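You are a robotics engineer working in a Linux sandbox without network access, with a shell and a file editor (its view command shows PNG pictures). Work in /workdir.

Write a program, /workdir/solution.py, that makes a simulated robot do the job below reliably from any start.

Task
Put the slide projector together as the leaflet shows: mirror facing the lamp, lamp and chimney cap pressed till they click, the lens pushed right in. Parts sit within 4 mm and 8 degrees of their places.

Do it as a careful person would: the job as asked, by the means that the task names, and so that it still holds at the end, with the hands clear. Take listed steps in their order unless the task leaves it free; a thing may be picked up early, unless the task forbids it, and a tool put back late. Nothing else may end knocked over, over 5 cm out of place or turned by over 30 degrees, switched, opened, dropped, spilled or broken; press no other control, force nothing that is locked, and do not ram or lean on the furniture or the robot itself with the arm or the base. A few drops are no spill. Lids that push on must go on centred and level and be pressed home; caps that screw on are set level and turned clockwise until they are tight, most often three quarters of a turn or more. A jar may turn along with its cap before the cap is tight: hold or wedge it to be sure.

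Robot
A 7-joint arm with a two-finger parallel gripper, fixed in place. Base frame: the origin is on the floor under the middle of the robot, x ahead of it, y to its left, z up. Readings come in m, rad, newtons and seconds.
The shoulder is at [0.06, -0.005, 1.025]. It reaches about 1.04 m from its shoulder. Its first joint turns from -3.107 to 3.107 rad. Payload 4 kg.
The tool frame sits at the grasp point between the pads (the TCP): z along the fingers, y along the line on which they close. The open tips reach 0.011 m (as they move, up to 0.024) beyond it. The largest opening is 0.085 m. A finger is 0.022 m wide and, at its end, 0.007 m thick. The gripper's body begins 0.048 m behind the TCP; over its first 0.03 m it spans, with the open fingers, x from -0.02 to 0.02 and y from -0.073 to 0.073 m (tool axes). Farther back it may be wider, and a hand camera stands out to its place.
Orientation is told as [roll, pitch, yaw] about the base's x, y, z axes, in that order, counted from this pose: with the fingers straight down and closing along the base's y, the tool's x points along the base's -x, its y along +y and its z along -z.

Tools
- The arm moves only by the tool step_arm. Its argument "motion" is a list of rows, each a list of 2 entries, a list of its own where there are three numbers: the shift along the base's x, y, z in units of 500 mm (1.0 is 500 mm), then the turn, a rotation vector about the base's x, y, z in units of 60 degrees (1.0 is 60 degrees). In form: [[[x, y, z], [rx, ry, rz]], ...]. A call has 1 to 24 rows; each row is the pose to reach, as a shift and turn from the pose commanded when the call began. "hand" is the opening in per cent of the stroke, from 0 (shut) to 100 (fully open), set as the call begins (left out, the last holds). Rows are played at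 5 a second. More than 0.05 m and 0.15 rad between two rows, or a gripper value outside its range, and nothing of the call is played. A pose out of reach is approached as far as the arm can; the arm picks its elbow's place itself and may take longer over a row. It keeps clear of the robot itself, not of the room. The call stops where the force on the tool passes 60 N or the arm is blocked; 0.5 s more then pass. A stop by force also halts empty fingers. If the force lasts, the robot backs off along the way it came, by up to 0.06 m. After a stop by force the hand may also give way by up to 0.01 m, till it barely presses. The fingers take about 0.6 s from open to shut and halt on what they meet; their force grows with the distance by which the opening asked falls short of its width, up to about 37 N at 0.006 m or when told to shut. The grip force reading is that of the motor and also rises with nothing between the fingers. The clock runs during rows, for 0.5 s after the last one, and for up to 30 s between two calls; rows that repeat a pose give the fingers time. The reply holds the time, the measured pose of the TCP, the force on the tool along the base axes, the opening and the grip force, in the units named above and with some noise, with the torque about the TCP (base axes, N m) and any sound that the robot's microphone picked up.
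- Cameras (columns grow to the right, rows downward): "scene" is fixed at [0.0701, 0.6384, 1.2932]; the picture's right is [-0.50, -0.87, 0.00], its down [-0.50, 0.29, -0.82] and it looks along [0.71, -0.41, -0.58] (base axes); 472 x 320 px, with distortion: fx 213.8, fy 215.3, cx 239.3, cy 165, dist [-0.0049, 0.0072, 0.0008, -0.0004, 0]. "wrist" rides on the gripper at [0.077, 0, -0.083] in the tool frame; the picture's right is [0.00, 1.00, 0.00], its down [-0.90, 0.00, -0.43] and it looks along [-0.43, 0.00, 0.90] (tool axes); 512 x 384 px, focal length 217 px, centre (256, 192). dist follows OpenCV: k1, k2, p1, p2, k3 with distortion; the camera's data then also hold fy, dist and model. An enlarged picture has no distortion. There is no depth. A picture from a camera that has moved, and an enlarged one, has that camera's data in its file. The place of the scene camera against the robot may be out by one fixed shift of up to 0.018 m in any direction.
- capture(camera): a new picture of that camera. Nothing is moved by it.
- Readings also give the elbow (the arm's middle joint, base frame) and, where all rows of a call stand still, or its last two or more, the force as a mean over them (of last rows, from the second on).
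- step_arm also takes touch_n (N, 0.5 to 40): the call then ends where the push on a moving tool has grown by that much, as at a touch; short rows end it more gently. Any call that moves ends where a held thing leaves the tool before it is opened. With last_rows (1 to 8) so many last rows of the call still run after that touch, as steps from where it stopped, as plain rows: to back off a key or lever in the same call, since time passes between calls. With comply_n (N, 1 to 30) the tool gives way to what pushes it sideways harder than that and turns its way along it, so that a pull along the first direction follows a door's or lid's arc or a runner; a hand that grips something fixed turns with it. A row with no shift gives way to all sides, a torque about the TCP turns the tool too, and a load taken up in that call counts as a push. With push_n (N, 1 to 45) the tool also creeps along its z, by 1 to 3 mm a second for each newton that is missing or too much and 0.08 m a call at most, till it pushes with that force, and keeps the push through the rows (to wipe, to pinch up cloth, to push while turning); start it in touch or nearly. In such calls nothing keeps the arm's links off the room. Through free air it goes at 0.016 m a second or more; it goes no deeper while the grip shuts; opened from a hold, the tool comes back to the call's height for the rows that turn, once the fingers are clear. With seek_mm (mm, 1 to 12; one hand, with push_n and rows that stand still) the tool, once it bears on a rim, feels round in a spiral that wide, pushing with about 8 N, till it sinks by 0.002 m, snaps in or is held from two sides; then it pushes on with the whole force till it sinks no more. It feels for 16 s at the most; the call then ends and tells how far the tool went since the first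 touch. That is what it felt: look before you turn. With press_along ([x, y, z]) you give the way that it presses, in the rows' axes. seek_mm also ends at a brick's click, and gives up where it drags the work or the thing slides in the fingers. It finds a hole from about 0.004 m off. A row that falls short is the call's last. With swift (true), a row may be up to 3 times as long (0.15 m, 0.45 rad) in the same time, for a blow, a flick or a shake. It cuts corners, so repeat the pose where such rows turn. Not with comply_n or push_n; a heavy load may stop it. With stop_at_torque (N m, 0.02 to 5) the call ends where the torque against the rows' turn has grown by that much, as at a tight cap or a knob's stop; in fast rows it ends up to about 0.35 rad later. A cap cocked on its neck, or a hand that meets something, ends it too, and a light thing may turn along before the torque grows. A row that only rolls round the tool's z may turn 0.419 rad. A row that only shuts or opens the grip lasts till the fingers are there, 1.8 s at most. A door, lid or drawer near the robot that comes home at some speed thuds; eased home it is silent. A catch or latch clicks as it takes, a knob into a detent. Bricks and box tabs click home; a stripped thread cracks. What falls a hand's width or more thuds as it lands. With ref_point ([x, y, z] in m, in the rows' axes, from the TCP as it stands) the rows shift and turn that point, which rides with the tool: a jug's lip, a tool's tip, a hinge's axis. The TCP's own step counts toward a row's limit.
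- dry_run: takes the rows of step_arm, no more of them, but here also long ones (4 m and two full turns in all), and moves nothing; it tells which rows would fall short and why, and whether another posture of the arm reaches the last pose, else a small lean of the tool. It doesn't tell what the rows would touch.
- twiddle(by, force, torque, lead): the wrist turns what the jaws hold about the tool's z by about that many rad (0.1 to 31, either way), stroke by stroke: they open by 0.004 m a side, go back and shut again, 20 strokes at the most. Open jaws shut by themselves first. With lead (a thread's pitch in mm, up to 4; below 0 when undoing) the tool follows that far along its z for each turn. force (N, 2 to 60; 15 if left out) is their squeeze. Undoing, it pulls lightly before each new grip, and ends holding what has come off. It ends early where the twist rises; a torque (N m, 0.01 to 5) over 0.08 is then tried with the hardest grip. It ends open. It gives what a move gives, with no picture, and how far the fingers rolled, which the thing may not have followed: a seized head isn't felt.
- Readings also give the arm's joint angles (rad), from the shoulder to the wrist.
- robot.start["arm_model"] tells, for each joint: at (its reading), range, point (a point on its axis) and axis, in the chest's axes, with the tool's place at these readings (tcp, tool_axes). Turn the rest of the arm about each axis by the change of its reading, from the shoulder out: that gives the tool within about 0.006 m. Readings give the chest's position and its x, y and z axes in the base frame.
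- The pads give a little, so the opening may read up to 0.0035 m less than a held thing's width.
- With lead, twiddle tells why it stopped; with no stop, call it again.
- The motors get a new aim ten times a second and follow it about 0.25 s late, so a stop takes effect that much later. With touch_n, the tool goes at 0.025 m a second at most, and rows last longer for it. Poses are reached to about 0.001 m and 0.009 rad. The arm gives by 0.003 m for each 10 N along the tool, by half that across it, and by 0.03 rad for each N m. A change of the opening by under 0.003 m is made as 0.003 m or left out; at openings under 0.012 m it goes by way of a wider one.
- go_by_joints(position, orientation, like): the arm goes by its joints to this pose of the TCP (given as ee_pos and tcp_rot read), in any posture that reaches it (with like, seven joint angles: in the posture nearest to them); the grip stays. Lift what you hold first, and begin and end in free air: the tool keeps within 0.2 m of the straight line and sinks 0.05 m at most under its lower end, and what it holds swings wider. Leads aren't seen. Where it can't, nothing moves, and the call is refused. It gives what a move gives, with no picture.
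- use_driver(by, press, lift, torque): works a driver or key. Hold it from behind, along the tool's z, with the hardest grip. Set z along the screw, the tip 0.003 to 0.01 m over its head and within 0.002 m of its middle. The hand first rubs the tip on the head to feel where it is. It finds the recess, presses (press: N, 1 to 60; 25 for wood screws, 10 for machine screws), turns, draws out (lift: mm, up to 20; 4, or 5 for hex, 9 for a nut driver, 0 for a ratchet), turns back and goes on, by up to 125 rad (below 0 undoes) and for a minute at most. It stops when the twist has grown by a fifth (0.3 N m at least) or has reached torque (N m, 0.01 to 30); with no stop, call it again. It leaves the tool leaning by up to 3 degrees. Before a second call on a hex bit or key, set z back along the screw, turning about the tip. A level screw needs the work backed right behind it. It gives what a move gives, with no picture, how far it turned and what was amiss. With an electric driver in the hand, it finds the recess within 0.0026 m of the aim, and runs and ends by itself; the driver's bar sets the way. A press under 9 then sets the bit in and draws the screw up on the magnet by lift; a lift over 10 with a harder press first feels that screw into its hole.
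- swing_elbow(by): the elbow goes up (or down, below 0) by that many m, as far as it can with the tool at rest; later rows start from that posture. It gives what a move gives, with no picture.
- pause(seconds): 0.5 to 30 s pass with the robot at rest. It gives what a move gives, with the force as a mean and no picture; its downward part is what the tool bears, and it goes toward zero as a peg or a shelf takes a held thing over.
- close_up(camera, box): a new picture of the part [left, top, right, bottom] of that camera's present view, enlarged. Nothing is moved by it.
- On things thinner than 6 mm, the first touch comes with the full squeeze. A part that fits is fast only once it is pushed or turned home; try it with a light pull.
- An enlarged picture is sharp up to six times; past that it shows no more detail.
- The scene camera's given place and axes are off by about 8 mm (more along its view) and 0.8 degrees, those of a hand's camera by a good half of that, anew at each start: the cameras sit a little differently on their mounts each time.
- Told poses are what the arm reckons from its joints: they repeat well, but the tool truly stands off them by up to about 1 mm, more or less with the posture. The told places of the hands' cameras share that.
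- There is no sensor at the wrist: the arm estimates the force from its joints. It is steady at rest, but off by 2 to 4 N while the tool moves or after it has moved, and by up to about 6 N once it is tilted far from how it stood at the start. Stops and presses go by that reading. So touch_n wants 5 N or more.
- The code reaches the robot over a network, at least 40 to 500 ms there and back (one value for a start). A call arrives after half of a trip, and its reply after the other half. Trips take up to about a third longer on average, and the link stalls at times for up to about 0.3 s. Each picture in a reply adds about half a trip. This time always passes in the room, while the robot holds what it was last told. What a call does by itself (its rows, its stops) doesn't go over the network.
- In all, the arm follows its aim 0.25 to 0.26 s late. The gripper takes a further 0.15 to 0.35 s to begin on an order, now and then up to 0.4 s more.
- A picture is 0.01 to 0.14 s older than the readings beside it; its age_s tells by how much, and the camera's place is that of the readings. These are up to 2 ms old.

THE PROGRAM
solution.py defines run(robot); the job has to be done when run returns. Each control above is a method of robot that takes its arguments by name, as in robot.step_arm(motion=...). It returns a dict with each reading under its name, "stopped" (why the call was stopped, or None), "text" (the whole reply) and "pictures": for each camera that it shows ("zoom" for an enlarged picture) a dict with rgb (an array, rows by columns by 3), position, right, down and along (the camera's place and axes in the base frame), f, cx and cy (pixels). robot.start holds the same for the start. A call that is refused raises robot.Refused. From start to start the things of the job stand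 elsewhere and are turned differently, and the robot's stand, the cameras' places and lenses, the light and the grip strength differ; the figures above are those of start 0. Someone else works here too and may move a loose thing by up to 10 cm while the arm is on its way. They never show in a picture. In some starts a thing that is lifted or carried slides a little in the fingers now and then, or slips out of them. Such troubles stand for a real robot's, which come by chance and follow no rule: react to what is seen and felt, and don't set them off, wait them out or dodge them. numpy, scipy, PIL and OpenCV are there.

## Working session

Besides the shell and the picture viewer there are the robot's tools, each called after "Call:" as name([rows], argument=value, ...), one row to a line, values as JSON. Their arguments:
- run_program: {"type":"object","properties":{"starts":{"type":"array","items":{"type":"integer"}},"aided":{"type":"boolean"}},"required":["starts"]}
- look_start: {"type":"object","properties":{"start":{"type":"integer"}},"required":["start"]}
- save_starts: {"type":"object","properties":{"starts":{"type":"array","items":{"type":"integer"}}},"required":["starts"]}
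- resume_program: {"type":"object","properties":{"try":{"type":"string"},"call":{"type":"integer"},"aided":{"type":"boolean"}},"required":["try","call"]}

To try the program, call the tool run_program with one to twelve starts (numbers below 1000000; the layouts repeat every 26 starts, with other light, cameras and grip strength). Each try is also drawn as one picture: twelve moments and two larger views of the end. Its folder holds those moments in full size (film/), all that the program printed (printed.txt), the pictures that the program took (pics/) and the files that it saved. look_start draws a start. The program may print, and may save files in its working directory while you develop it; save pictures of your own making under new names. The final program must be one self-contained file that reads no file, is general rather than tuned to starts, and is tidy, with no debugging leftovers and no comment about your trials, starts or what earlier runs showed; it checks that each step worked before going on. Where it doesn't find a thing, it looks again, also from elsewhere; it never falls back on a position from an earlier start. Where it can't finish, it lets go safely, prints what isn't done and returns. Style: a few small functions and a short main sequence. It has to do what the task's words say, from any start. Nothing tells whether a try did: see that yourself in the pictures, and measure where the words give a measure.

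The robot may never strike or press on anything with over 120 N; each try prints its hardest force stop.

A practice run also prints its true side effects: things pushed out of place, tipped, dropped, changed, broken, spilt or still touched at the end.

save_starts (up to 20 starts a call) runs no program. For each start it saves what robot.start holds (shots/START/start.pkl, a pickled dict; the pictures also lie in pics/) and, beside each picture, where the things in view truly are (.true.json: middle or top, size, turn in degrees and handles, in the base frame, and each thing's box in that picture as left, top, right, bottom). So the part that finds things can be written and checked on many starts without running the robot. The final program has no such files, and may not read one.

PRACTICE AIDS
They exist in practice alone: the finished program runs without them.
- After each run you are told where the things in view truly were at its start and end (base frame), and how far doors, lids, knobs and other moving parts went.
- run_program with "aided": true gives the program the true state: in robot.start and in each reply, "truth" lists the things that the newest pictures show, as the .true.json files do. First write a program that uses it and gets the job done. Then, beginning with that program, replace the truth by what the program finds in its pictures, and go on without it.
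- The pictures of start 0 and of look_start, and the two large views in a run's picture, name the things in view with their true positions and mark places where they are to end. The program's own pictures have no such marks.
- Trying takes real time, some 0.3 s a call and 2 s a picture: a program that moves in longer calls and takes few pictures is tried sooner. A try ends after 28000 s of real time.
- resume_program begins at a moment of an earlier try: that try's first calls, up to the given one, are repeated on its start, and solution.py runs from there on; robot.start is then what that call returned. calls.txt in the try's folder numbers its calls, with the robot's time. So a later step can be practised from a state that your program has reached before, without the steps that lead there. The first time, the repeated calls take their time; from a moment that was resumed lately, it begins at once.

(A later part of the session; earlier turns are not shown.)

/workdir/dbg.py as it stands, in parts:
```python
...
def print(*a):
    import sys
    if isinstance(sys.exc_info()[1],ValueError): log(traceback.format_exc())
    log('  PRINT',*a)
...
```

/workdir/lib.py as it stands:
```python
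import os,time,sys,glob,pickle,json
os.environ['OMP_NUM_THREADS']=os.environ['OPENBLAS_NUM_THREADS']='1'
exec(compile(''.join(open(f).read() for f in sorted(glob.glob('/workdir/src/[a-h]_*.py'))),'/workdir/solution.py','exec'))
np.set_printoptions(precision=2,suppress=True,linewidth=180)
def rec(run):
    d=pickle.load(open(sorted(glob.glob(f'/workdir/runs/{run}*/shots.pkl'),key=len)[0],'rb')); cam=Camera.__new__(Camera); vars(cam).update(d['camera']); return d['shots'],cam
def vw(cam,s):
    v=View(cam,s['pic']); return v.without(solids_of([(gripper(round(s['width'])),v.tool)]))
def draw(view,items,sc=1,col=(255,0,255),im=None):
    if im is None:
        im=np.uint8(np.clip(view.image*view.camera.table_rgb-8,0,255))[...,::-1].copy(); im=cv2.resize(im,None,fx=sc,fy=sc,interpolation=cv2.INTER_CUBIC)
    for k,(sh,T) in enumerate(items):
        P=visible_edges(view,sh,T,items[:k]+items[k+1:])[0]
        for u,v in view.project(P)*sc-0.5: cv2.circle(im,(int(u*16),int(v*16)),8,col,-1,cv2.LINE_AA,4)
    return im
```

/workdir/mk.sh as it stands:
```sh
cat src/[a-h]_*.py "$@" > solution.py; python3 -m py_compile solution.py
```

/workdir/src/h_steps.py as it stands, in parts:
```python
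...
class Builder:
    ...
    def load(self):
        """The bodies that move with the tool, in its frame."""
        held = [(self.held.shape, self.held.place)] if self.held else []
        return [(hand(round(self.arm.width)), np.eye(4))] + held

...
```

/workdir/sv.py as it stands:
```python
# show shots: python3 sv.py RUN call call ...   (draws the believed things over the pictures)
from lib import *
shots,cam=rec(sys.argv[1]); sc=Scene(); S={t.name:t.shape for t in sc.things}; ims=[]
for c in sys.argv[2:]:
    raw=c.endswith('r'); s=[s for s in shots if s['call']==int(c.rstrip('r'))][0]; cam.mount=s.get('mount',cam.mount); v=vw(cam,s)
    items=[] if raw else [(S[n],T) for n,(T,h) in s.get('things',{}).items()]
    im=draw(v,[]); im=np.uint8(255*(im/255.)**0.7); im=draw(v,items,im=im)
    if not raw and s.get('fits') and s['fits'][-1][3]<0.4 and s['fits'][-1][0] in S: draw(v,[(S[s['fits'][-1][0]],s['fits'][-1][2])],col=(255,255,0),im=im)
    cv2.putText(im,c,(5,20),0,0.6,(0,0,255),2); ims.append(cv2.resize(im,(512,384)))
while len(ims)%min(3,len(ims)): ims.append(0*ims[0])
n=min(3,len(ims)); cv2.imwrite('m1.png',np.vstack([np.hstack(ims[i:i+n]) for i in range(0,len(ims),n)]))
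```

View /workdir/runs/050_start192/film.png

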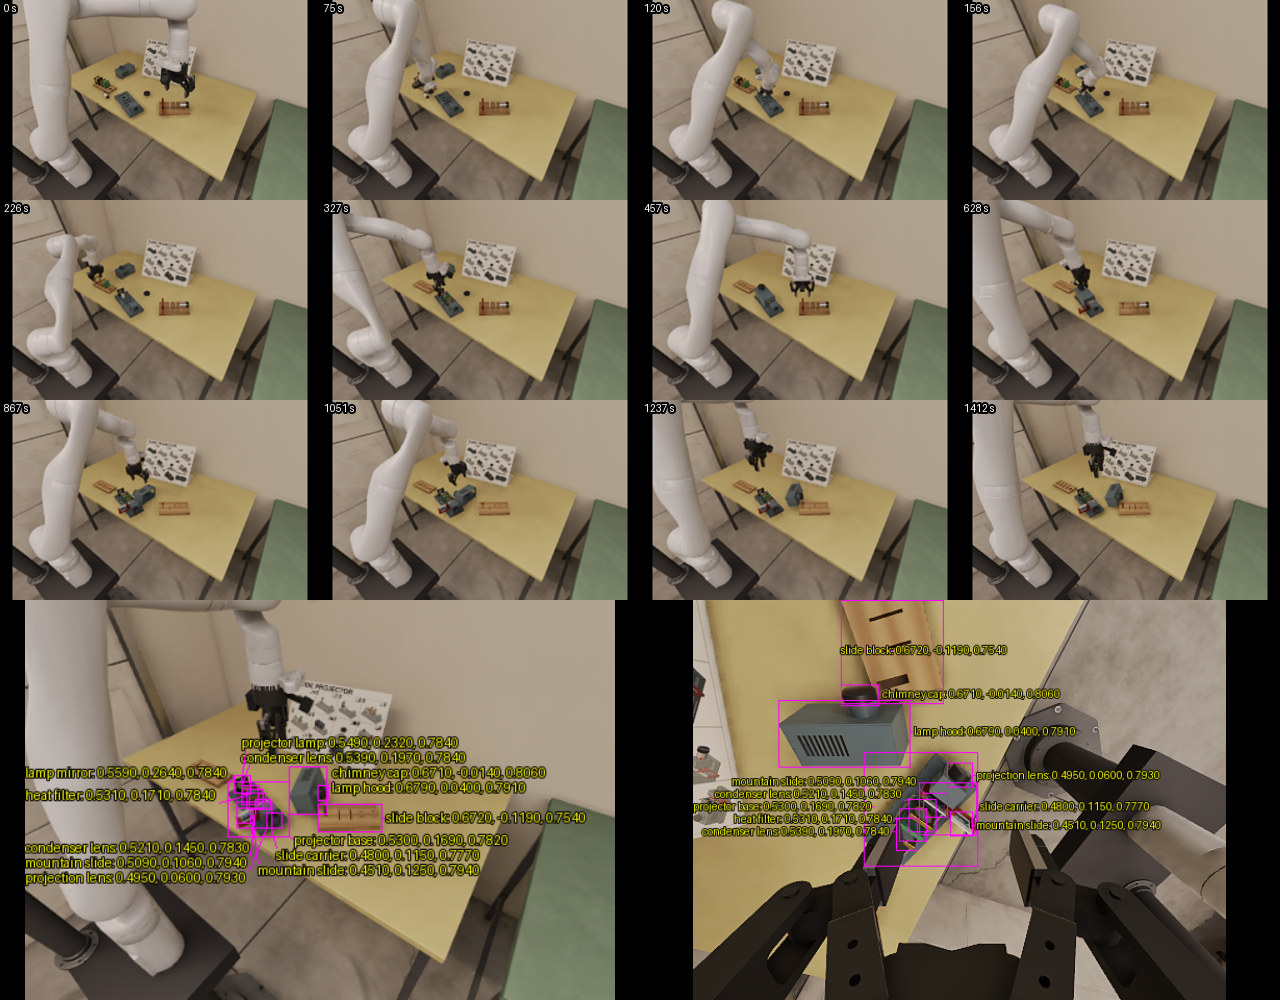

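```bash
cd /workdir && sed -n '846,950p' runs/050_start192/log.txt | grep -v '  fit ' | cut -c1-190; python3 - <<'EOF'
import pickle,numpy as np
d=pickle.load(open('/workdir/runs/050_start192/shots.pkl','rb'))
last=None
for s in d['shots']:
    t=[t for t in s['truth'] if t['name']=='lamp hood']
    if t:
        k=(tuple(t[0]['centre']),t[0]['yaw'],t[0]['tilt'])
        if k!=last: print(s['call'],k)
        last=k
EOF
```

```text
   /insert [ 2.8 10.2  1.1]
  #292 691.3s 2 hand=19.7 [448.4 124.3 830.1] [  0.  -1. -17.] F [ 1.2  1.5 -0.2] w 16.8 J [ 0.2  0.5 -0.1  2.   0.1  0.6  2.4] heard: thud
  #293 693.1s 5 [448.7 123.9 865.6] [  0.  -1. -17.] F [ 0.3  0.2 -0.9] w 16.8 J [ 0.2  0.5 -0.1  1.9  0.1  0.8  2.5]
   /put 
   inspect
  #294 pic
    seen base err [0.  0.  0.5] yaw -0.4 tilt 0.0/0 0.6s
    seen slide carrier err [-0.1  0.3 -0.3] yaw -0.4 tilt 0.3/0 0.3s
    seen second slide err [ 0.3 -0.3 12.8] yaw -0.7 tilt 0.5/0 0.3s
  #295 698.8s 15 [435.4 120.5 913. ] [   3.    5. -134.] F [0.2 0.3 0. ] w 16.8 J [ 0.6  0.3  0.4  2.  -0.2  0.8  0.7]
  #296 702.6s 15 [424.9 117.5 958.8] [-10.   1. 118.] F [ 0.6 -0.1 -0.7] w 16.8 J [ 1.   0.2  0.8  2.  -0.2  0.8 -1.1]
  #297 pic
  #298 706.2s 11 [424.8 116.5 958.9] [   0.   10. -162.] F [-0.1  1.  -0.9] w 16.8 J [ 0.8  0.2  0.6  2.  -0.1  0.8  0.2]
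  #299 pic
  #300 709.8s 11 [424.6 116.5 958.7] [ 10.   2. -82.] F [0.7 0.1 0.3] w 16.8 J [ 0.6  0.2  0.4  2.  -0.1  0.8  1.5]
  #301 pic
    seen second slide err [ 0.3 -0.3 -0.2] yaw -0.4 tilt 0.3/0 0.9s
   /inspect 
  INSTALLED second slide [ 0.1 -0.8  0.1] False
== lens  (987s real)
   plan lens True (39.5, 0.24000000000000005, array([ 1., -0., -0.]), 'base', np.float64(0.56)) 0.4s
   pick
  #302 714.9s 11 [590.4 -52.3 933.5] [  -0.    4. -166.] F [-0.1  0.1  0. ] w 16.8 J [ 0.3  0.6  0.7  1.5 -0.5  1.1  0.7]
  #303 717.8s 10 [ 725.7 -190.8  913.1] [  0.   0. 126.] F [-0.7  0.5 -0.5] w 16.8 J [-0.1  1.2  0.8  0.4 -0.8  1.7 -0.5]
  #304 pic
    seen slide block err [ 0.3 -0.2 -4.7] yaw 0.3 tilt 0.3/0 0.2s
    seen slide block err [ 0.3 -0.2 -4.7] yaw 0.3 tilt 0.3/0 0.2s
    seen lens err [ 0.1 -0.1 -0.9] yaw -76.4 tilt 89.9/0 0.1s
  #305 720.8s 2 hand=62.7 [ 725.2 -190.6  914.2] [  0.   0. 126.] F [-0.6  0.8 -0.7] w 54.0 J [-0.1  1.2  0.8  0.4 -0.8  1.7 -0.5]
  #306 725.4s 4 touch_n=14 [ 724.8 -190.6  821.8] [  0.   0. 126.] F [ 0.9 -0.6 -0.3] w 54.0 J [-0.1  1.2  0.8  0.6 -0.8  1.5 -0.4]
  #307 pic
    seen slide block err [-0.1 -0.  -4.7] yaw 0.5 tilt 0.3/0 0.2s
    seen lens err [-0.1  0.2 -0.8] yaw -42.4 tilt 89.7/0 0.1s
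  #308 728.5s 3 touch_n=10 [ 724.5 -189.5  791.8] [  0.   0. 126.] F [-0.3  0.   1.5] w 54.0 J [-0.1  1.2  0.8  0.7 -0.8  1.4 -0.4]
  #309 730.6s 2 hand=0.0 [ 724.6 -189.7  792.3] [  0.   0. 126.] F [-0.4 -0.1  1.4] w 39.6 J [-0.1  1.2  0.8  0.7 -0.8  1.4 -0.4]
  #310 732.4s 5 [ 724.5 -190.8  816.1] [  0.   0. 126.] F [ 0.5  0.4 -2.2] w 39.6 J [-0.1  1.2  0.8  0.7 -0.8  1.5 -0.4]
   /pick 
   put
  #311 735.3s 10 [474.4  -7.6 920.5] [ 0. -0. 73.] F [ 0.4  0.2 -0.8] w 39.6 J [ 0.8  0.7  1.3  1.8 -0.7  1.2 -1.1]
  #312 737.6s swing_elbow by=0.2 [474.7  -8.  920.9] [ 0. -0. 73.] F [-0.1  0.7 -0.2] w 39.6 J [ 0.5  0.4  0.7  1.8 -0.3  1.  -1.5] out of reach, approached as far as the arm can: row 1
  #313 pic
    seen base err [-0.3  0.5  0.5] yaw -0.4 tilt 0.0/0 0.4s
    seen slide block err [ 0.2  0.  -4.7] yaw 0.4 tilt 0.3/0 0.2s
    seen base err [-0.3  0.6  0.5] yaw -0.4 tilt 0.0/0 0.4s
    hold lens slid [ 1.7 -0.4  0.3] err [-0.4  0.4  0.2] 0.2] yaw 8.8 tilt 89.6/1
  #314 744.9s 4 touch_n=14 [474.1  -6.4 805.4] [-0. -0. 72.] F [ 1.1 -0.4  0.2] w 39.6 J [ 0.3  0.6  0.5  2.  -0.5  0.7 -1.4]
  #315 pic
    hold lens slid [ 2.4 -0.7 -0.1] err [-1.   0.7  0.4] .4] yaw 80.8 tilt 90.0/1
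    seen base err [-0.3  1.6  0.5] yaw -0.3 tilt 0.0/0 0.1s
  #316 747.1s 2 touch_n=8 [476.6   0.1 805.1] [-0. -0. 73.] F [-1.   0.  -1.2] w 39.6 J [ 0.4  0.6  0.5  2.  -0.5  0.7 -1.4]
   insert
  #317 749.9s 3 touch_n=7 [488.6  39.5 805.3] [-0.  0. 73.] F [-0.8 -4.9 -0.7] w 39.6 J [ 0.5  0.7  0.5  1.9 -0.5  0.7 -1.5]
  #318 751.1s 2 touch_n=10 [488.6  39.4 805.2] [-0.  0. 73.] F [ -2.2 -10.    1. ] w 39.6 J [ 0.5  0.7  0.5  1.9 -0.5  0.7 -1.5]
   /insert [0.3 1.8 0.4]
  #319 753.1s 2 hand=62.8 [488.6  39.4 805.2] [-0.  0. 73.] F [ 1.1  0.  -0.2] w 53.6 J [ 0.5  0.7  0.5  1.9 -0.5  0.7 -1.5]
  #320 754.9s 5 [490.8  46.3 845.4] [ 0. -0. 73.] F [ 1.2  0.  -0.7] w 53.6 J [ 0.5  0.6  0.6  1.9 -0.4  0.8 -1.6]
   /put 
   inspect
  #321 pic
    seen base err [-0.7  1.7  0.5] yaw -0.3 tilt 0.0/0 0.5s
    seen lens err [-0.1  0.5  0.6] yaw -3.4 tilt 89.3/1 0.3s
   /inspect 
  INSTALLED lens [0.2 1.5 0.7] False
   look_over
  #322 759.3s 11 [505.8 162.3 915.4] [-10.   2. 120.] F [-0.1  0.1  0. ] w 53.6 J [ 0.6  0.4  0.4  1.8 -0.3  0.8 -1.2]
  #323 pic
  #324 762.9s 11 [504.8 162.2 912. ] [   0.   10. -160.] F [ 0.7 -0.4 -1. ] w 53.6 J [ 0.4  0.4  0.   1.8 -0.   0.7  0. ]
  #325 pic
  #326 766.4s 11 [505.2 161.8 915.7] [ 10.   2. -80.] F [-0.3  0.3 -0.4] w 53.6 J [ 0.1  0.4 -0.3  1.8  0.2  0.8  1.2]
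  #327 pic
    find base 0 True 0.17 level err [-0.6  0.4  0.4] yaw -0.3 tilt 0.0/0 6.4s
    find leaflet 0 True 0.44 level  0.1s
    find slide block 0 True 0.42 level err [ 0.6 -0.2 -4.7] yaw 0.2 tilt 0.3/0 0.1s
    find optics block 0 True 0.48 level err [-0.9  0.9 -0.5] yaw 0.3 tilt 0.2/0 0.1s
  #328 777.2s 11 [511.2 179.6 928. ] [  -1.   10. -167.] F [ 0.3 -0.2 -1. ] w 53.6 J [ 0.4  0.4  0.1  1.7 -0.   0.8 -0.1]
  #329 780.0s 10 [516.5 194.3 937.7] [-10.   1. 123.] F [-0.3 -0.3 -0.8] w 53.6 J [ 0.7  0.4  0.4  1.7 -0.2  0.9 -1.2]
  #330 pic
  #331 783.6s 11 [516.4 194.5 938.1] [   0.   10. -157.] F [ 1.2  0.9 -0.3] w 53.6 J [ 0.4  0.4  0.   1.7 -0.   0.8  0. ]
  #332 pic
  #333 787.2s 11 [517.1 194.4 938.4] [ 10.   2. -77.] F [ 0.3  0.2 -1. ] w 53.6 J [ 0.2  0.5 -0.3  1.7  0.2  0.9  1.2]
  #334 pic
    find hood 1 True 0.17 LOOSE err [-5.3 -0.2 26.7] yaw 2.8 tilt 94.5/90 34.4s
    seen lamp err [0.3 0.1 0.3] yaw -179.2 tilt 0.2/0 0.5s
4 ((0.804, 0.481, 0.785), -4.0, 0)
154 ((0.541, 0.303, 0.888), -108.0, 0)
157 ((0.539, 0.203, 0.875), -107.0, 1)
162 ((0.54, 0.203, 0.809), -107.0, 0)
240 ((0.541, 0.203, 0.809), -108.0, 0)
294 ((0.633, 0.108, 0.795), 4.0, 90)
365 ((0.633, 0.107, 0.795), 4.0, 90)
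375 ((0.633, 0.105, 0.795), 4.0, 90)
393 ((0.633, 0.104, 0.795), 4.0, 90)
403 ((0.633, 0.102, 0.793), 5.0, 90)
421 ((0.633, 0.101, 0.794), 5.0, 89)
431 ((0.633, 0.099, 0.793), 6.0, 90)
449 ((0.633, 0.098, 0.793), 6.0, 90)
456 ((0.632, 0.099, 0.793), 7.0, 90)
468 ((0.633, 0.099, 0.793), 7.0, 90)
475 ((0.68, 0.04, 0.792), 24.0, 73)
503 ((0.679, 0.04, 0.791), 24.0, 73)
```

```bash
cd /workdir && sed -n '790,847p' runs/050_start192/log.txt | cut -c1-200; python3 - <<'EOF'
import pickle,numpy as np
d=pickle.load(open('/workdir/runs/050_start192/shots.pkl','rb'))
for s in d['shots']:
    t=[t for t in s['truth'] if t['name']=='lamp hood']
    if 238<s['call']<300: print(s['call'],t and (tuple(t[0]['centre']),t[0]['yaw'],t[0]['tilt']))
EOF
grep -n 'heard' runs/050_start192/log.txt | sed 's/\[.*\]//' | cut -c1-150 | head -20
```

```text
== second slide  (881s real)
   plan second slide True (3, 0.0, array([ 0.,  0., -1.]), 'slide carrier', np.float64(0.08)) 0.0s
   pick
  #270 633.8s 16 [583.1 -17.  937.3] [ -3.   3. 151.] F [0.8 1.4 1.2] w 16.0 J [ 0.2  0.6  0.4  1.5 -0.2  1.1 -0.3]
  #271 637.8s 16 [ 677.2 -125.5  913.9] [ 0.  0. 36.] F [-0.5  1.   0. ] w 16.0 J [ 0.1  1.   0.8  0.9 -0.6  1.4 -2. ]
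  #272 639.7s swing_elbow by=0.2 [ 676.7 -125.4  913.9] [ 0.  0. 37.] F [ 0.1  0.3 -0.1] w 16.0 J [-0.1  0.9  0.4  0.9 -0.3  1.4 -2.1] out of reach, approached as far as the arm can: row 1
  #273 pic
      fit 0.47 [ 0.4  1.2 -0.  -0.   0.  -0.2] 461 base
    seen base err [0.4 1.2 0.5] yaw -0.4 tilt 0.0/0 0.4s
      fit 0.53 [ 0.2  0.3  0.   0.  -0.  -0.1] 459 slide block
    seen slide block err [ 0.   0.1 -4.7] yaw 0.4 tilt 0.3/0 0.3s
      fit 0.53 [-0.  0.  0.  0. -0.  0.] 459 slide block
    seen slide block err [-0.   0.1 -4.7] yaw 0.4 tilt 0.3/0 0.3s
      fit 0.64 [-0.3  0.  -0.   0.2 -0.3 -0.3] 78 second slide
    seen second slide err [-0.5  0.5 -0.3] yaw 0.1 tilt 0.2/0 0.1s
  #274 642.5s 2 hand=19.9 [ 676.6 -125.4  913.7] [ 0.  0. 37.] F [0.1 0.4 0.1] w 16.0 J [-0.1  0.9  0.4  0.9 -0.3  1.4 -2.1]
  #275 647.0s 4 touch_n=14 [ 676.3 -125.2  824.6] [-0.  0. 36.] F [0.3 0.9 1.1] w 16.0 J [-0.   1.   0.4  1.1 -0.3  1.2 -2.1]
  #276 pic
      fit 0.52 [ 0.1 -0.2  0.   0.   0.  -0.1] 403 slide block
    seen slide block err [ 0.1 -0.  -4.7] yaw 0.3 tilt 0.3/0 0.3s
      fit 0.59 [-0.1 -0.   0.  -0.1  0.2  0.2] 78 second slide
    seen second slide err [-0.4  0.4 -0.3] yaw 0.2 tilt 0.2/0 0.1s
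  #277 650.1s 3 touch_n=10 [ 676.2 -125.6  795. ] [-0.  0. 36.] F [ 0.5 -0.2  0.9] w 16.0 J [-0.   1.   0.4  1.1 -0.3  1.1 -2.1]
  #278 651.9s 2 hand=0.0 [ 676.3 -125.7  795.4] [-0.  0. 36.] F [ 0.6 -0.2  1.1] w 2.8 J [-0.   1.   0.4  1.1 -0.3  1.1 -2.1]
  #279 653.7s 5 [ 676.6 -125.7  819.3] [-0.  0. 36.] F [ 0.2  0.6 -1.1] w 2.8 J [-0.   1.   0.4  1.1 -0.3  1.1 -2.1]
   /pick 
   put
  #280 658.0s 15 [611.  -53.1 940.7] [  0.   0. 125.] F [ 1.7 -0.2 -0.5] w 2.8 J [-0.1  0.7  0.   1.3 -0.   1.2 -0.9]
  #281 661.8s 15 [521.6  44.9 940.8] [  -0.    0. -114.] F [ 1.4 -0.6 -1.1] w 2.8 J [-0.3  0.5 -0.5  1.6  0.3  1.1  0.8]
  #282 665.4s 14 [450.  124.3 940.4] [  1.   0. -18.] F [1.  0.2 0.4] w 2.8 J [-0.4  0.6 -1.   1.8  0.5  1.1  2. ]
  #283 668.2s swing_elbow by=0.2 [450.  124.6 940.3] [  1.   0. -18.] F [-0.2 -0.1  0.6] w 2.8 J [ 0.2  0.4 -0.1  1.8  0.   1.   2.5] out of reach, approached as far as the arm can: row 1
  #284 pic
      fit 0.45 [-0.5 -0.5 -0.   0.  -0.   0.3] 776 base
    seen base err [-0.2  0.7  0.5] yaw -0.2 tilt 0.0/0 0.7s
      fit 0.75 [ 0.1 -0.  -0.   0.  -0.  -0.1] 198 optics block
    seen optics block err [-1.3  0.9 -0.5] yaw 0.4 tilt 0.2/0 0.2s
      fit 0.45 [-0.1  0.  -0.   0.  -0.   0. ] 776 base
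    seen base err [-0.3  0.8  0.5] yaw -0.1 tilt 0.0/0 0.7s
      fit 0.61 [-0.2  0.1 -0.   0.1 -0.1  0. ] 128 slide carrier
    seen slide carrier err [-0.6  0.9 -0.3] yaw -0.1 tilt 0.1/0 0.2s
      fit 0.54 [ 0.6 -0.1 -1.   0.2  0.1  0.1] 43 second slide
    hold second slide slid [-1.1 -0.3  0.1] err [ 1.6  0.3 -1.1]  1.1] yaw 0.2 tilt 0.3/0
  #285 674.5s 3 touch_n=14 [449.9 124.1 865.5] [  0.  -0. -17.] F [ 1.8 -0.5  0.8] w 2.8 J [ 0.2  0.5 -0.1  1.9  0.1  0.8  2.5]
  #286 pic
      fit 0.63 [ 0.6 -0.1 -1.4  0.1 -0.3  0.1] 97 second slide
    hold second slide slid [-0.6  0.   0.5] err [ 1.4 -0.  -1.9] 1.9] yaw -0.4 tilt 0.5/0
      fit 0.42 [ 1.1 -0.5 -0.   0.   0.  -0.1] 436 base
    seen base err [0.8 0.3 0.5] yaw -0.2 tilt 0.1/0 0.5s
      fit 0.54 [-0.1 -0.  -0.   0.1 -0.  -0. ] 91 slide carrier
    seen slide carrier err [ 0.5  0.4 -0.3] yaw -0.3 tilt 0.1/0 0.1s
  #287 677.2s 2 touch_n=8 [452.2 123.  859.4] [  0.   0. -17.] F [ 0.1 -0.2  0.1] w 2.8 J [ 0.2  0.5 -0.1  1.9  0.1  0.8  2.5]
   insert
  #288 678.5s 2 touch_n=7 [452.  123.1 857.4] [  0.   0. -17.] F [-0.2  0.9  1.7] w 2.8 J [ 0.2  0.5 -0.1  1.9  0.1  0.8  2.5] stopped in row 1: the force on the tool changed by as much as was asked; 
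  #289 679.8s 2 touch_n=11 [451.7 123.6 857.1] [  0.   0. -17.] F [0.3 0.8 1.2] w 2.8 J [ 0.2  0.5 -0.1  1.9  0.1  0.8  2.5] stopped in row 1: the force on the tool changed by as much as was asked; th
  #290 686.9s 2 push_n=10 seek_mm=4 [448.5 124.1 830. ] [  0.  -1. -17.] F [-0.2  0.6  2.3] w 2.8 J [ 0.2  0.5 -0.1  2.   0.1  0.6  2.4] the tool went since the first touch: [-0.0032, 0.0004, -0.0271]
  #291 689.3s 8 push_n=10 [448.6 124.2 829.8] [  0.  -1. -17.] F [-2.   0.   9.9] w 2.8 J [ 0.2  0.5 -0.1  2.   0.1  0.6  2.4]
   /insert [ 2.8 10.2  1.1]
  #292 691.3s 2 hand=19.7 [448.4 124.3 830.1] [  0.  -1. -17.] F [ 1.2  1.5 -0.2] w 16.8 J [ 0.2  0.5 -0.1  2.   0.1  0.6  2.4] heard: thud
240 ((0.541, 0.203, 0.809), -108.0, 0)
242 ((0.541, 0.203, 0.809), -108.0, 0)
244 ((0.541, 0.203, 0.809), -108.0, 0)
246 ((0.541, 0.203, 0.809), -108.0, 0)
248 ((0.541, 0.203, 0.809), -108.0, 0)
251 ((0.541, 0.203, 0.809), -108.0, 0)
256 ((0.541, 0.203, 0.809), -108.0, 0)
258 ((0.541, 0.203, 0.809), -108.0, 0)
263 ((0.541, 0.203, 0.809), -108.0, 0)
265 ((0.541, 0.203, 0.809), -108.0, 0)
267 ((0.541, 0.203, 0.809), -108.0, 0)
269 ((0.541, 0.203, 0.809), -108.0, 0)
273 ((0.541, 0.203, 0.809), -108.0, 0)
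276 ((0.541, 0.203, 0.809), -108.0, 0)
284 ((0.541, 0.203, 0.809), -108.0, 0)
286 ((0.541, 0.203, 0.809), -108.0, 0)
294 ((0.633, 0.108, 0.795), 4.0, 90)
297 ((0.633, 0.108, 0.795), 4.0, 90)
299 ((0.633, 0.108, 0.795), 4.0, 90)
156:  #61 174.2s 8 push_n=20  heard: snap
530:  #182 428.6s 8 push_n=30  heard: snap
847:  #292 691.3s 2 hand=19.7  heard: thud
```

```bash
cd /workdir && sed -n 286,295p runs/050_start192/calls.txt | cut -c1-200; cat > solution.py <<'EOF'
def run(robot):
    def show(r):
        print(r['time_s'], r['ee_pos'], r['contact_force'], r.get('heard'), [(t['name'][:9], t['centre'], t['yaw'], t['tilt']) for t in r.get('truth') or [] if t['name'] in ('lamp hood', 'chimney cap')])
    show(robot.start)
    for k in range(3):
        show(robot.capture(camera='scene'))
        show(robot.capture(camera='wrist'))
        robot.pause(seconds=0.5)
EOF
```

```text
286 674.8 s close_up
287 677.2 s step_arm
288 678.5 s step_arm
289 679.8 s step_arm
290 686.9 s step_arm
291 689.3 s step_arm
292 691.3 s step_arm
293 693.1 s step_arm
294 693.4 s close_up
295 698.8 s step_arm
```

Call:
resume_program(try="050_start192", call=290, aided=true)

```text
start 192: the program crashed; ended at 687 s after 1 calls; force stops 0; side effects: sp carrier is still touched; sp slide1 is still touched; picture: runs/051_start192/film.png
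truly, at the start (base frame, m): projector base middle [0.529, 0.168, 0.782], turned -107.0 degrees; lamp mirror middle [0.564, 0.51, 0.779], turned -89.0 degrees; condenser lens middle [0.563, 0.548, 0.779], turned -89.0 degrees; heat filter middle [0.565, 0.434, 0.779], turned -89.0 degrees; condenser lens middle [0.565, 0.472, 0.779], turned -89.0 degrees; lamp hood middle [0.804, 0.481, 0.785], turned -4.0 degrees; slide carrier middle [0.619, -0.065, 0.773], turned -54.0 degrees; mountain slide middle [0.655, -0.096, 0.769], turned -54.0 degrees; mountain slide middle [0.677, -0.126, 0.769], turned -54.0 degrees; projection lens middle [0.711, -0.172, 0.781], turned -54.0 degrees; projector lamp middle [0.497, 0.372, 0.753], turned -14.0 degrees; chimney cap middle [0.687, 0.132, 0.751], turned 100.0 degrees; slide block middle [0.672, -0.119, 0.754], turned -54.0 degrees
truly, at the end (base frame, m): projector base middle [0.529, 0.168, 0.782], turned -107.0 degrees; lamp hood middle [0.541, 0.203, 0.809], turned -108.0 degrees; slide carrier middle [0.479, 0.114, 0.778], turned -107.0 degrees; mountain slide middle [0.508, 0.105, 0.795], turned -107.0 degrees; mountain slide middle [0.45, 0.124, 0.804], turned -107.0 degrees; projection lens middle [0.711, -0.172, 0.781], turned -54.0 degrees; chimney cap middle [0.55, 0.232, 0.858], turned -56.0 degrees; slide block middle [0.672, -0.119, 0.754], turned -54.0 degrees; optics block middle [0.565, 0.476, 0.75], turned -89.0 degrees
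686.9 [0.4488, 0.1241, 0.8299] [-0.2, 0.6, 2.3] None [('lamp hood', [0.541, 0.203, 0.809], -108.0, 0), ('chimney c', [0.55, 0.232, 0.858], -56.0, 0)]
Traceback (most recent call last):
  File "solution.py", line 6, in run
    show(robot.capture(camera='scene'))
    ~~~~^^^^^^^^^^^^^^^^^^^^^^^^^^^^^^^
  File "solution.py", line 3, in show
    print(r['time_s'], r['ee_pos'], r['contact_force'], r.get('heard'), [(t['name'][:9], t['centre'], t['yaw'], t['tilt']) for t in r.get('truth') or [] if t['name'] in ('lamp hood', 'chimney cap')])
          ~^^^^^^^^^^
KeyError: 'time_s'
```

```bash
cd /workdir && cat > solution.py <<'EOF'
def run(robot):
    def show(tag, r):
        print(tag, r.get('time_s'), r.get('ee_pos'), r.get('contact_force'), r.get('heard'), [(t['name'][:9], t['centre'], t['yaw'], t['tilt']) for t in r.get('truth') or [] if t['name'] in ('lamp hood', 'chimney cap')])
    still = [[[0, 0, 0], [0, 0, 0]]]
    show('start', robot.start)
    show('push', robot.step_arm(motion=still * 8, push_n=10, press_along=[0, 0, -1]))
    show('pic', robot.capture(camera='scene'))
    show('open', robot.step_arm(motion=still * 2, hand=19.7))
    show('pic', robot.capture(camera='scene'))
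    robot.pause(seconds=1)
    show('pic', robot.capture(camera='scene'))
EOF
```

```text
(no output)
```

Call:
resume_program(try="050_start192", call=290, aided=true)

```text
start 192: the program ran to its end; ended at 695 s after 6 calls; force stops 0; side effects: none; picture: runs/052_start192/film.png
truly, at the start (base frame, m): projector base middle [0.529, 0.168, 0.782], turned -107.0 degrees; lamp mirror middle [0.564, 0.51, 0.779], turned -89.0 degrees; condenser lens middle [0.563, 0.548, 0.779], turned -89.0 degrees; heat filter middle [0.565, 0.434, 0.779], turned -89.0 degrees; condenser lens middle [0.565, 0.472, 0.779], turned -89.0 degrees; lamp hood middle [0.804, 0.481, 0.785], turned -4.0 degrees; slide carrier middle [0.619, -0.065, 0.773], turned -54.0 degrees; mountain slide middle [0.655, -0.096, 0.769], turned -54.0 degrees; mountain slide middle [0.677, -0.126, 0.769], turned -54.0 degrees; projection lens middle [0.711, -0.172, 0.781], turned -54.0 degrees; projector lamp middle [0.497, 0.372, 0.753], turned -14.0 degrees; chimney cap middle [0.687, 0.132, 0.751], turned 100.0 degrees; slide block middle [0.672, -0.119, 0.754], turned -54.0 degrees
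truly, at the end (base frame, m): projector base middle [0.529, 0.168, 0.782], turned -107.0 degrees; lamp hood middle [0.541, 0.203, 0.809], turned -108.0 degrees; slide carrier middle [0.48, 0.114, 0.777], turned -107.0 degrees; mountain slide middle [0.509, 0.105, 0.794], turned -107.0 degrees; mountain slide middle [0.45, 0.124, 0.794], turned -107.0 degrees; projection lens middle [0.711, -0.172, 0.781], turned -54.0 degrees; chimney cap middle [0.55, 0.232, 0.858], turned -56.0 degrees; slide block middle [0.672, -0.119, 0.754], turned -54.0 degrees; optics block middle [0.565, 0.476, 0.75], turned -89.0 degrees
start 686.9 [0.4488, 0.1241, 0.8299] [-0.2, 0.6, 2.3] None [('lamp hood', [0.541, 0.203, 0.809], -108.0, 0), ('chimney c', [0.55, 0.232, 0.858], -56.0, 0)]
push 689.3 [0.4489, 0.1242, 0.8297] [-2.0, -0.2, 9.9] None [('lamp hood', [0.541, 0.203, 0.809], -108.0, 0), ('chimney c', [0.55, 0.232, 0.858], -56.0, 0)]
pic None None None None [('lamp hood', [0.541, 0.203, 0.809], -108.0, 0), ('chimney c', [0.55, 0.232, 0.858], -56.0, 0)]
open 691.7 [0.4485, 0.1242, 0.83] [0.3, 1.1, -0.1] None [('lamp hood', [0.541, 0.203, 0.809], -108.0, 0), ('chimney c', [0.55, 0.232, 0.858], -56.0, 0)]
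pic None None None None [('lamp hood', [0.541, 0.203, 0.809], -108.0, 0), ('chimney c', [0.55, 0.232, 0.858], -56.0, 0)]
pic None None None None [('lamp hood', [0.541, 0.203, 0.809], -108.0, 0), ('chimney c', [0.55, 0.232, 0.858], -56.0, 0)]
```

```bash
cd /workdir && cat > solution.py <<'EOF'
def run(robot):
    def show(tag, r):
        print(tag, r.get('time_s'), r.get('ee_pos'), r.get('contact_force'), r.get('heard'), [(t['name'][:9], t['centre'], t['yaw'], t['tilt']) for t in r.get('truth') or [] if t['name'] in ('lamp hood', 'chimney cap')])
    show('start', robot.start)
    for k in range(6):
        show('pic', robot.capture(camera='scene'))
EOF
```

```text
(no output)
```

Call:
resume_program(try="050_start192", call=291, aided=true)

```text
start 192: the program ran to its end; ended at 692 s after 6 calls; force stops 0; side effects: sp carrier is still touched; sp slide1 is still touched; picture: runs/053_start192/film.png
truly, at the start (base frame, m): projector base middle [0.529, 0.168, 0.782], turned -107.0 degrees; lamp mirror middle [0.564, 0.51, 0.779], turned -89.0 degrees; condenser lens middle [0.563, 0.548, 0.779], turned -89.0 degrees; heat filter middle [0.565, 0.434, 0.779], turned -89.0 degrees; condenser lens middle [0.565, 0.472, 0.779], turned -89.0 degrees; lamp hood middle [0.804, 0.481, 0.785], turned -4.0 degrees; slide carrier middle [0.619, -0.065, 0.773], turned -54.0 degrees; mountain slide middle [0.655, -0.096, 0.769], turned -54.0 degrees; mountain slide middle [0.677, -0.126, 0.769], turned -54.0 degrees; projection lens middle [0.711, -0.172, 0.781], turned -54.0 degrees; projector lamp middle [0.497, 0.372, 0.753], turned -14.0 degrees; chimney cap middle [0.687, 0.132, 0.751], turned 100.0 degrees; slide block middle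 [0.672, -0.119, 0.754], turned -54.0 degrees
truly, at the end (base frame, m): projector base middle [0.529, 0.168, 0.782], turned -107.0 degrees; lamp hood middle [0.541, 0.203, 0.809], turned -108.0 degrees; slide carrier middle [0.479, 0.114, 0.778], turned -107.0 degrees; mountain slide middle [0.508, 0.105, 0.795], turned -107.0 degrees; mountain slide middle [0.45, 0.124, 0.804], turned -107.0 degrees; projection lens middle [0.711, -0.172, 0.781], turned -54.0 degrees; chimney cap middle [0.55, 0.232, 0.858], turned -56.0 degrees; slide block middle [0.672, -0.119, 0.754], turned -54.0 degrees; optics block middle [0.565, 0.476, 0.75], turned -89.0 degrees
start 689.3 [0.4489, 0.1242, 0.8297] [-2.0, 0.0, 9.9] None [('lamp hood', [0.541, 0.203, 0.809], -108.0, 0), ('chimney c', [0.55, 0.232, 0.858], -56.0, 0)]
pic None None None None [('lamp hood', [0.541, 0.203, 0.809], -108.0, 0), ('chimney c', [0.55, 0.232, 0.858], -56.0, 0)]
pic None None None None [('lamp hood', [0.541, 0.203, 0.809], -108.0, 0), ('chimney c', [0.55, 0.232, 0.858], -56.0, 0)]
pic None None None None [('lamp hood', [0.541, 0.203, 0.809], -108.0, 0), ('chimney c', [0.55, 0.232, 0.858], -56.0, 0)]
pic None None None None [('lamp hood', [0.541, 0.203, 0.809], -108.0, 0), ('chimney c', [0.55, 0.232, 0.858], -56.0, 0)]
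pic None None None None [('lamp hood', [0.541, 0.203, 0.809], -108.0, 0), ('chimney c', [0.55, 0.232, 0.858], -56.0, 0)]
pic None None None None [('lamp hood', [0.541, 0.203, 0.809], -108.0, 0), ('chimney c', [0.55, 0.232, 0.858], -56.0, 0)]
```

```bash
cd /workdir && cat > solution.py <<'EOF'
def run(robot):
    def show(tag, r):
        print(tag, r.get('time_s'), r.get('ee_pos'), r.get('contact_force'), r.get('heard'), [(t['name'][:9], t['centre'], t['yaw'], t['tilt']) for t in r.get('truth') or [] if t['name'] in ('lamp hood', 'chimney cap')])
    still = [[[0, 0, 0], [0, 0, 0]]]
    show('open', robot.step_arm(motion=still * 2, hand=19.7))
    show('pic', robot.capture(camera='scene'))
EOF
```

```text
(no output)
```

Call:
resume_program(try="050_start192", call=291, aided=true)

```text
start 192: the program ran to its end; ended at 692 s after 2 calls; force stops 0; side effects: none; picture: runs/054_start192/film.png
truly, at the start (base frame, m): projector base middle [0.529, 0.168, 0.782], turned -107.0 degrees; lamp mirror middle [0.564, 0.51, 0.779], turned -89.0 degrees; condenser lens middle [0.563, 0.548, 0.779], turned -89.0 degrees; heat filter middle [0.565, 0.434, 0.779], turned -89.0 degrees; condenser lens middle [0.565, 0.472, 0.779], turned -89.0 degrees; lamp hood middle [0.804, 0.481, 0.785], turned -4.0 degrees; slide carrier middle [0.619, -0.065, 0.773], turned -54.0 degrees; mountain slide middle [0.655, -0.096, 0.769], turned -54.0 degrees; mountain slide middle [0.677, -0.126, 0.769], turned -54.0 degrees; projection lens middle [0.711, -0.172, 0.781], turned -54.0 degrees; projector lamp middle [0.497, 0.372, 0.753], turned -14.0 degrees; chimney cap middle [0.687, 0.132, 0.751], turned 100.0 degrees; slide block middle [0.672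, -0.119, 0.754], turned -54.0 degrees
truly, at the end (base frame, m): projector base middle [0.53, 0.169, 0.782], turned -107.0 degrees; lamp mirror middle [0.56, 0.264, 0.784], turned -107.0 degrees; condenser lens middle [0.539, 0.197, 0.784], turned -108.0 degrees; heat filter middle [0.531, 0.171, 0.784], turned -107.0 degrees; condenser lens middle [0.522, 0.144, 0.783], turned -107.0 degrees; lamp hood middle [0.633, 0.108, 0.795], turned 4.0 degrees; slide carrier middle [0.48, 0.115, 0.777], turned -107.0 degrees; mountain slide middle [0.509, 0.106, 0.794], turned -107.0 degrees; mountain slide middle [0.45, 0.125, 0.794], turned -107.0 degrees; projection lens middle [0.711, -0.172, 0.781], turned -54.0 degrees; projector lamp middle [0.549, 0.232, 0.784], turned -93.0 degrees; chimney cap middle [0.601, 0.154, 0.801], turned 4.0 degrees; slide block middle [0.672, -0.119, 0.754], turned -54.0 degrees; optics block middle [0.565, 0.476, 0.75], turned -89.0 degrees
open 691.3 [0.4487, 0.1243, 0.83] [1.0, 1.5, -0.1] thud [('lamp hood', [0.633, 0.108, 0.795], 4.0, 90), ('chimney c', [0.601, 0.154, 0.801], 4.0, 90)]
pic None None None None [('lamp hood', [0.633, 0.108, 0.795], 4.0, 90), ('chimney c', [0.601, 0.154, 0.801], 4.0, 90)]
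```

```bash
cd /workdir && sh mk.sh dbg.py; sed -n '1026,1058p;1209,1238p;1320,1354p' runs/050_start192/log.txt | grep -v '  fit \| pic\|seen [^h]' | sed 's/ J \[[^]]*\]//' | cut -c1-150; python3 sv.py 050_start192 $(sed -n '1026,1058p' runs/050_start192/log.txt | grep ' pic' | sed 's/.*#\([0-9]*\).*/\1/')
```

```text
== hood  (1226s real)
   plan hood True (40, 0.5, array([ 0. ,  0.7, -0.7]), 'base', np.float64(2.95)) 0.1s
  #360 905.2s 15 [607.1 129.5 911.3] [ 23.   2. 179.] F [-0.6  1.4  0.5] w 85.3
  #361 908.8s 14 [608.8 152.3 895.8] [ 16.  44. 105.] F [-1.4  1.8 -0.1] w 85.3
    seen hood err [-1.1 -0.2  0.2] yaw 0.2 tilt 90.0/90 1.1s
    seen hood err [-1.1 -0.2  0.2] yaw 0.2 tilt 90.0/90 1.1s
  #363 914.3s 2 hand=63.3 [608.7 152.1 895.7] [ 16.  44. 105.] F [-1.2  1.7 -0.2] w 54.5
  #364 917.5s 3 touch_n=14 [607.8 151.9 841. ] [ 16.  44. 105.] F [-2.6  1.3 -0.7] w 54.5
    seen hood err [-0.6 -0.1  0.2] yaw -0.2 tilt 90.0/90 1.1s
  #366 921.3s 3 touch_n=10 [602.2 150.9 811.6] [ 16.  44. 105.] F [-1.4  1.5 -0.3] w 54.5
  #367 923.4s 2 hand=0.0 [602.4 151.3 811.9] [ 16.  44. 105.] F [-1.6  0.7  0. ] w 47.2
  #368 925.2s 2 hand=71.7 [602.4 151.3 811.9] [ 16.  44. 105.] F [-1.4  0.6 -0.1] w 60.8
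  #369 927.0s 5 [610.6 151.3 851.1] [ 16.  44. 105.] F [-1.4  2.  -2. ] w 60.8
  !! TROUBLE the hood is not between the fingers
== hood  (1542s real)
   plan hood True (40, 0.62, array([ 0. ,  0.7, -0.7]), 'base', np.float64(3.33)) 0.1s
  #444 1174.1s 14 [607.  121.7 908.7] [  23.    2. -177.] F [-1.2  0.6  0.2] w 85.3
  #445 1177.7s 14 [605.6 144.3 889.9] [ 14.  44. 106.] F [-2.4  1.2 -1.1] w 85.3
    seen hood err [-0.8  0.   0.1] yaw 0.3 tilt 90.0/90 1.2s
    seen hood err [-0.8  0.   0.2] yaw 0.2 tilt 90.1/90 1.2s
  #447 1183.3s 2 hand=51.6 [605.6 144.3 890.1] [ 14.  44. 106.] F [-2.4  1.1 -1. ] w 43.5
  #448 1186.4s 3 touch_n=14 [605.  144.1 839.4] [ 15.  44. 107.] F [-2.3  1.1 -1. ] w 43.5
    seen hood err [-0.5  0.9  0.1] yaw 0.2 tilt 89.8/90 1.1s
  #450 1190.1s 3 touch_n=10 [603.2 143.9 823.6] [ 13.  44. 106.] F [-0.5  1.6  0.4] w 44.8 stopped in row 2: the force on the tool changed by as much 
  !! TROUBLE the arm stopped: stopped in row 2: the force on the tool changed by as much as was asked; the commanded pose now lies on the row's line, 
== hood  (1681s real)
   plan hood True (40, 0.7, array([-0. , -0.7, -0.7]), 'table', np.float64(2.75)) 3.0s
  #488 1301.7s 13 [640.1  40.8 898.8] [ -14.    1. -172.] F [0.8 0.  0.7] w 84.8
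  #489 1305.1s 13 [669.6 -10.9 872.5] [  0. -27. 114.] F [ 1.5 -0.5  2.1] w 84.8
    seen hood err [-0.3  0.2 -0.3] yaw 0.1 tilt 72.8/73 1.2s
    seen hood err [-0.3  0.1 -0.3] yaw 0.1 tilt 72.8/73 1.2s
  #491 1311.0s 2 hand=63.3 [669.6 -10.8 872.5] [  0. -27. 114.] F [ 1.5 -0.5  2. ] w 54.0
  #492 1313.0s 2 touch_n=14 [669.8 -10.8 848.6] [  0. -28. 114.] F [1.  0.2 1.8] w 54.0
    seen hood err [-0.4  0.3 -0.5] yaw 0.1 tilt 72.5/73 0.9s
  #494 1316.6s 3 touch_n=10 [669.6 -10.6 818.4] [ -0. -28. 114.] F [1.6 0.  2. ] w 54.0
  #495 1318.9s 2 hand=0.0 [669.6 -10.5 818.7] [ -0. -28. 114.] F [2.  0.  1.7] w 47.6
  #496 1320.5s 2 hand=72.2 [669.6 -10.5 818.7] [ -0. -28. 114.] F [ 2.1 -0.3  1.6] w 61.6
  #497 1322.3s 5 [669.4 -10.7 858.9] [ -0. -28. 114.] F [ 1.5 -0.7 -0.3] w 61.6
  !! TROUBLE the hood is not between the fingersTraceback (most recent call last):
  File "/workdir/sv.py", line 5, in <module>
    raw=c.endswith('r'); s=[s for s in shots if s['call']==int(c.rstrip('r'))][0]; cam.mount=s.get('mount',cam.mount); v=vw(cam,s)
                                                           ~~~^^^^^^^^^^^^^^^
ValueError: invalid literal for int() with base 10: 'pick'
```

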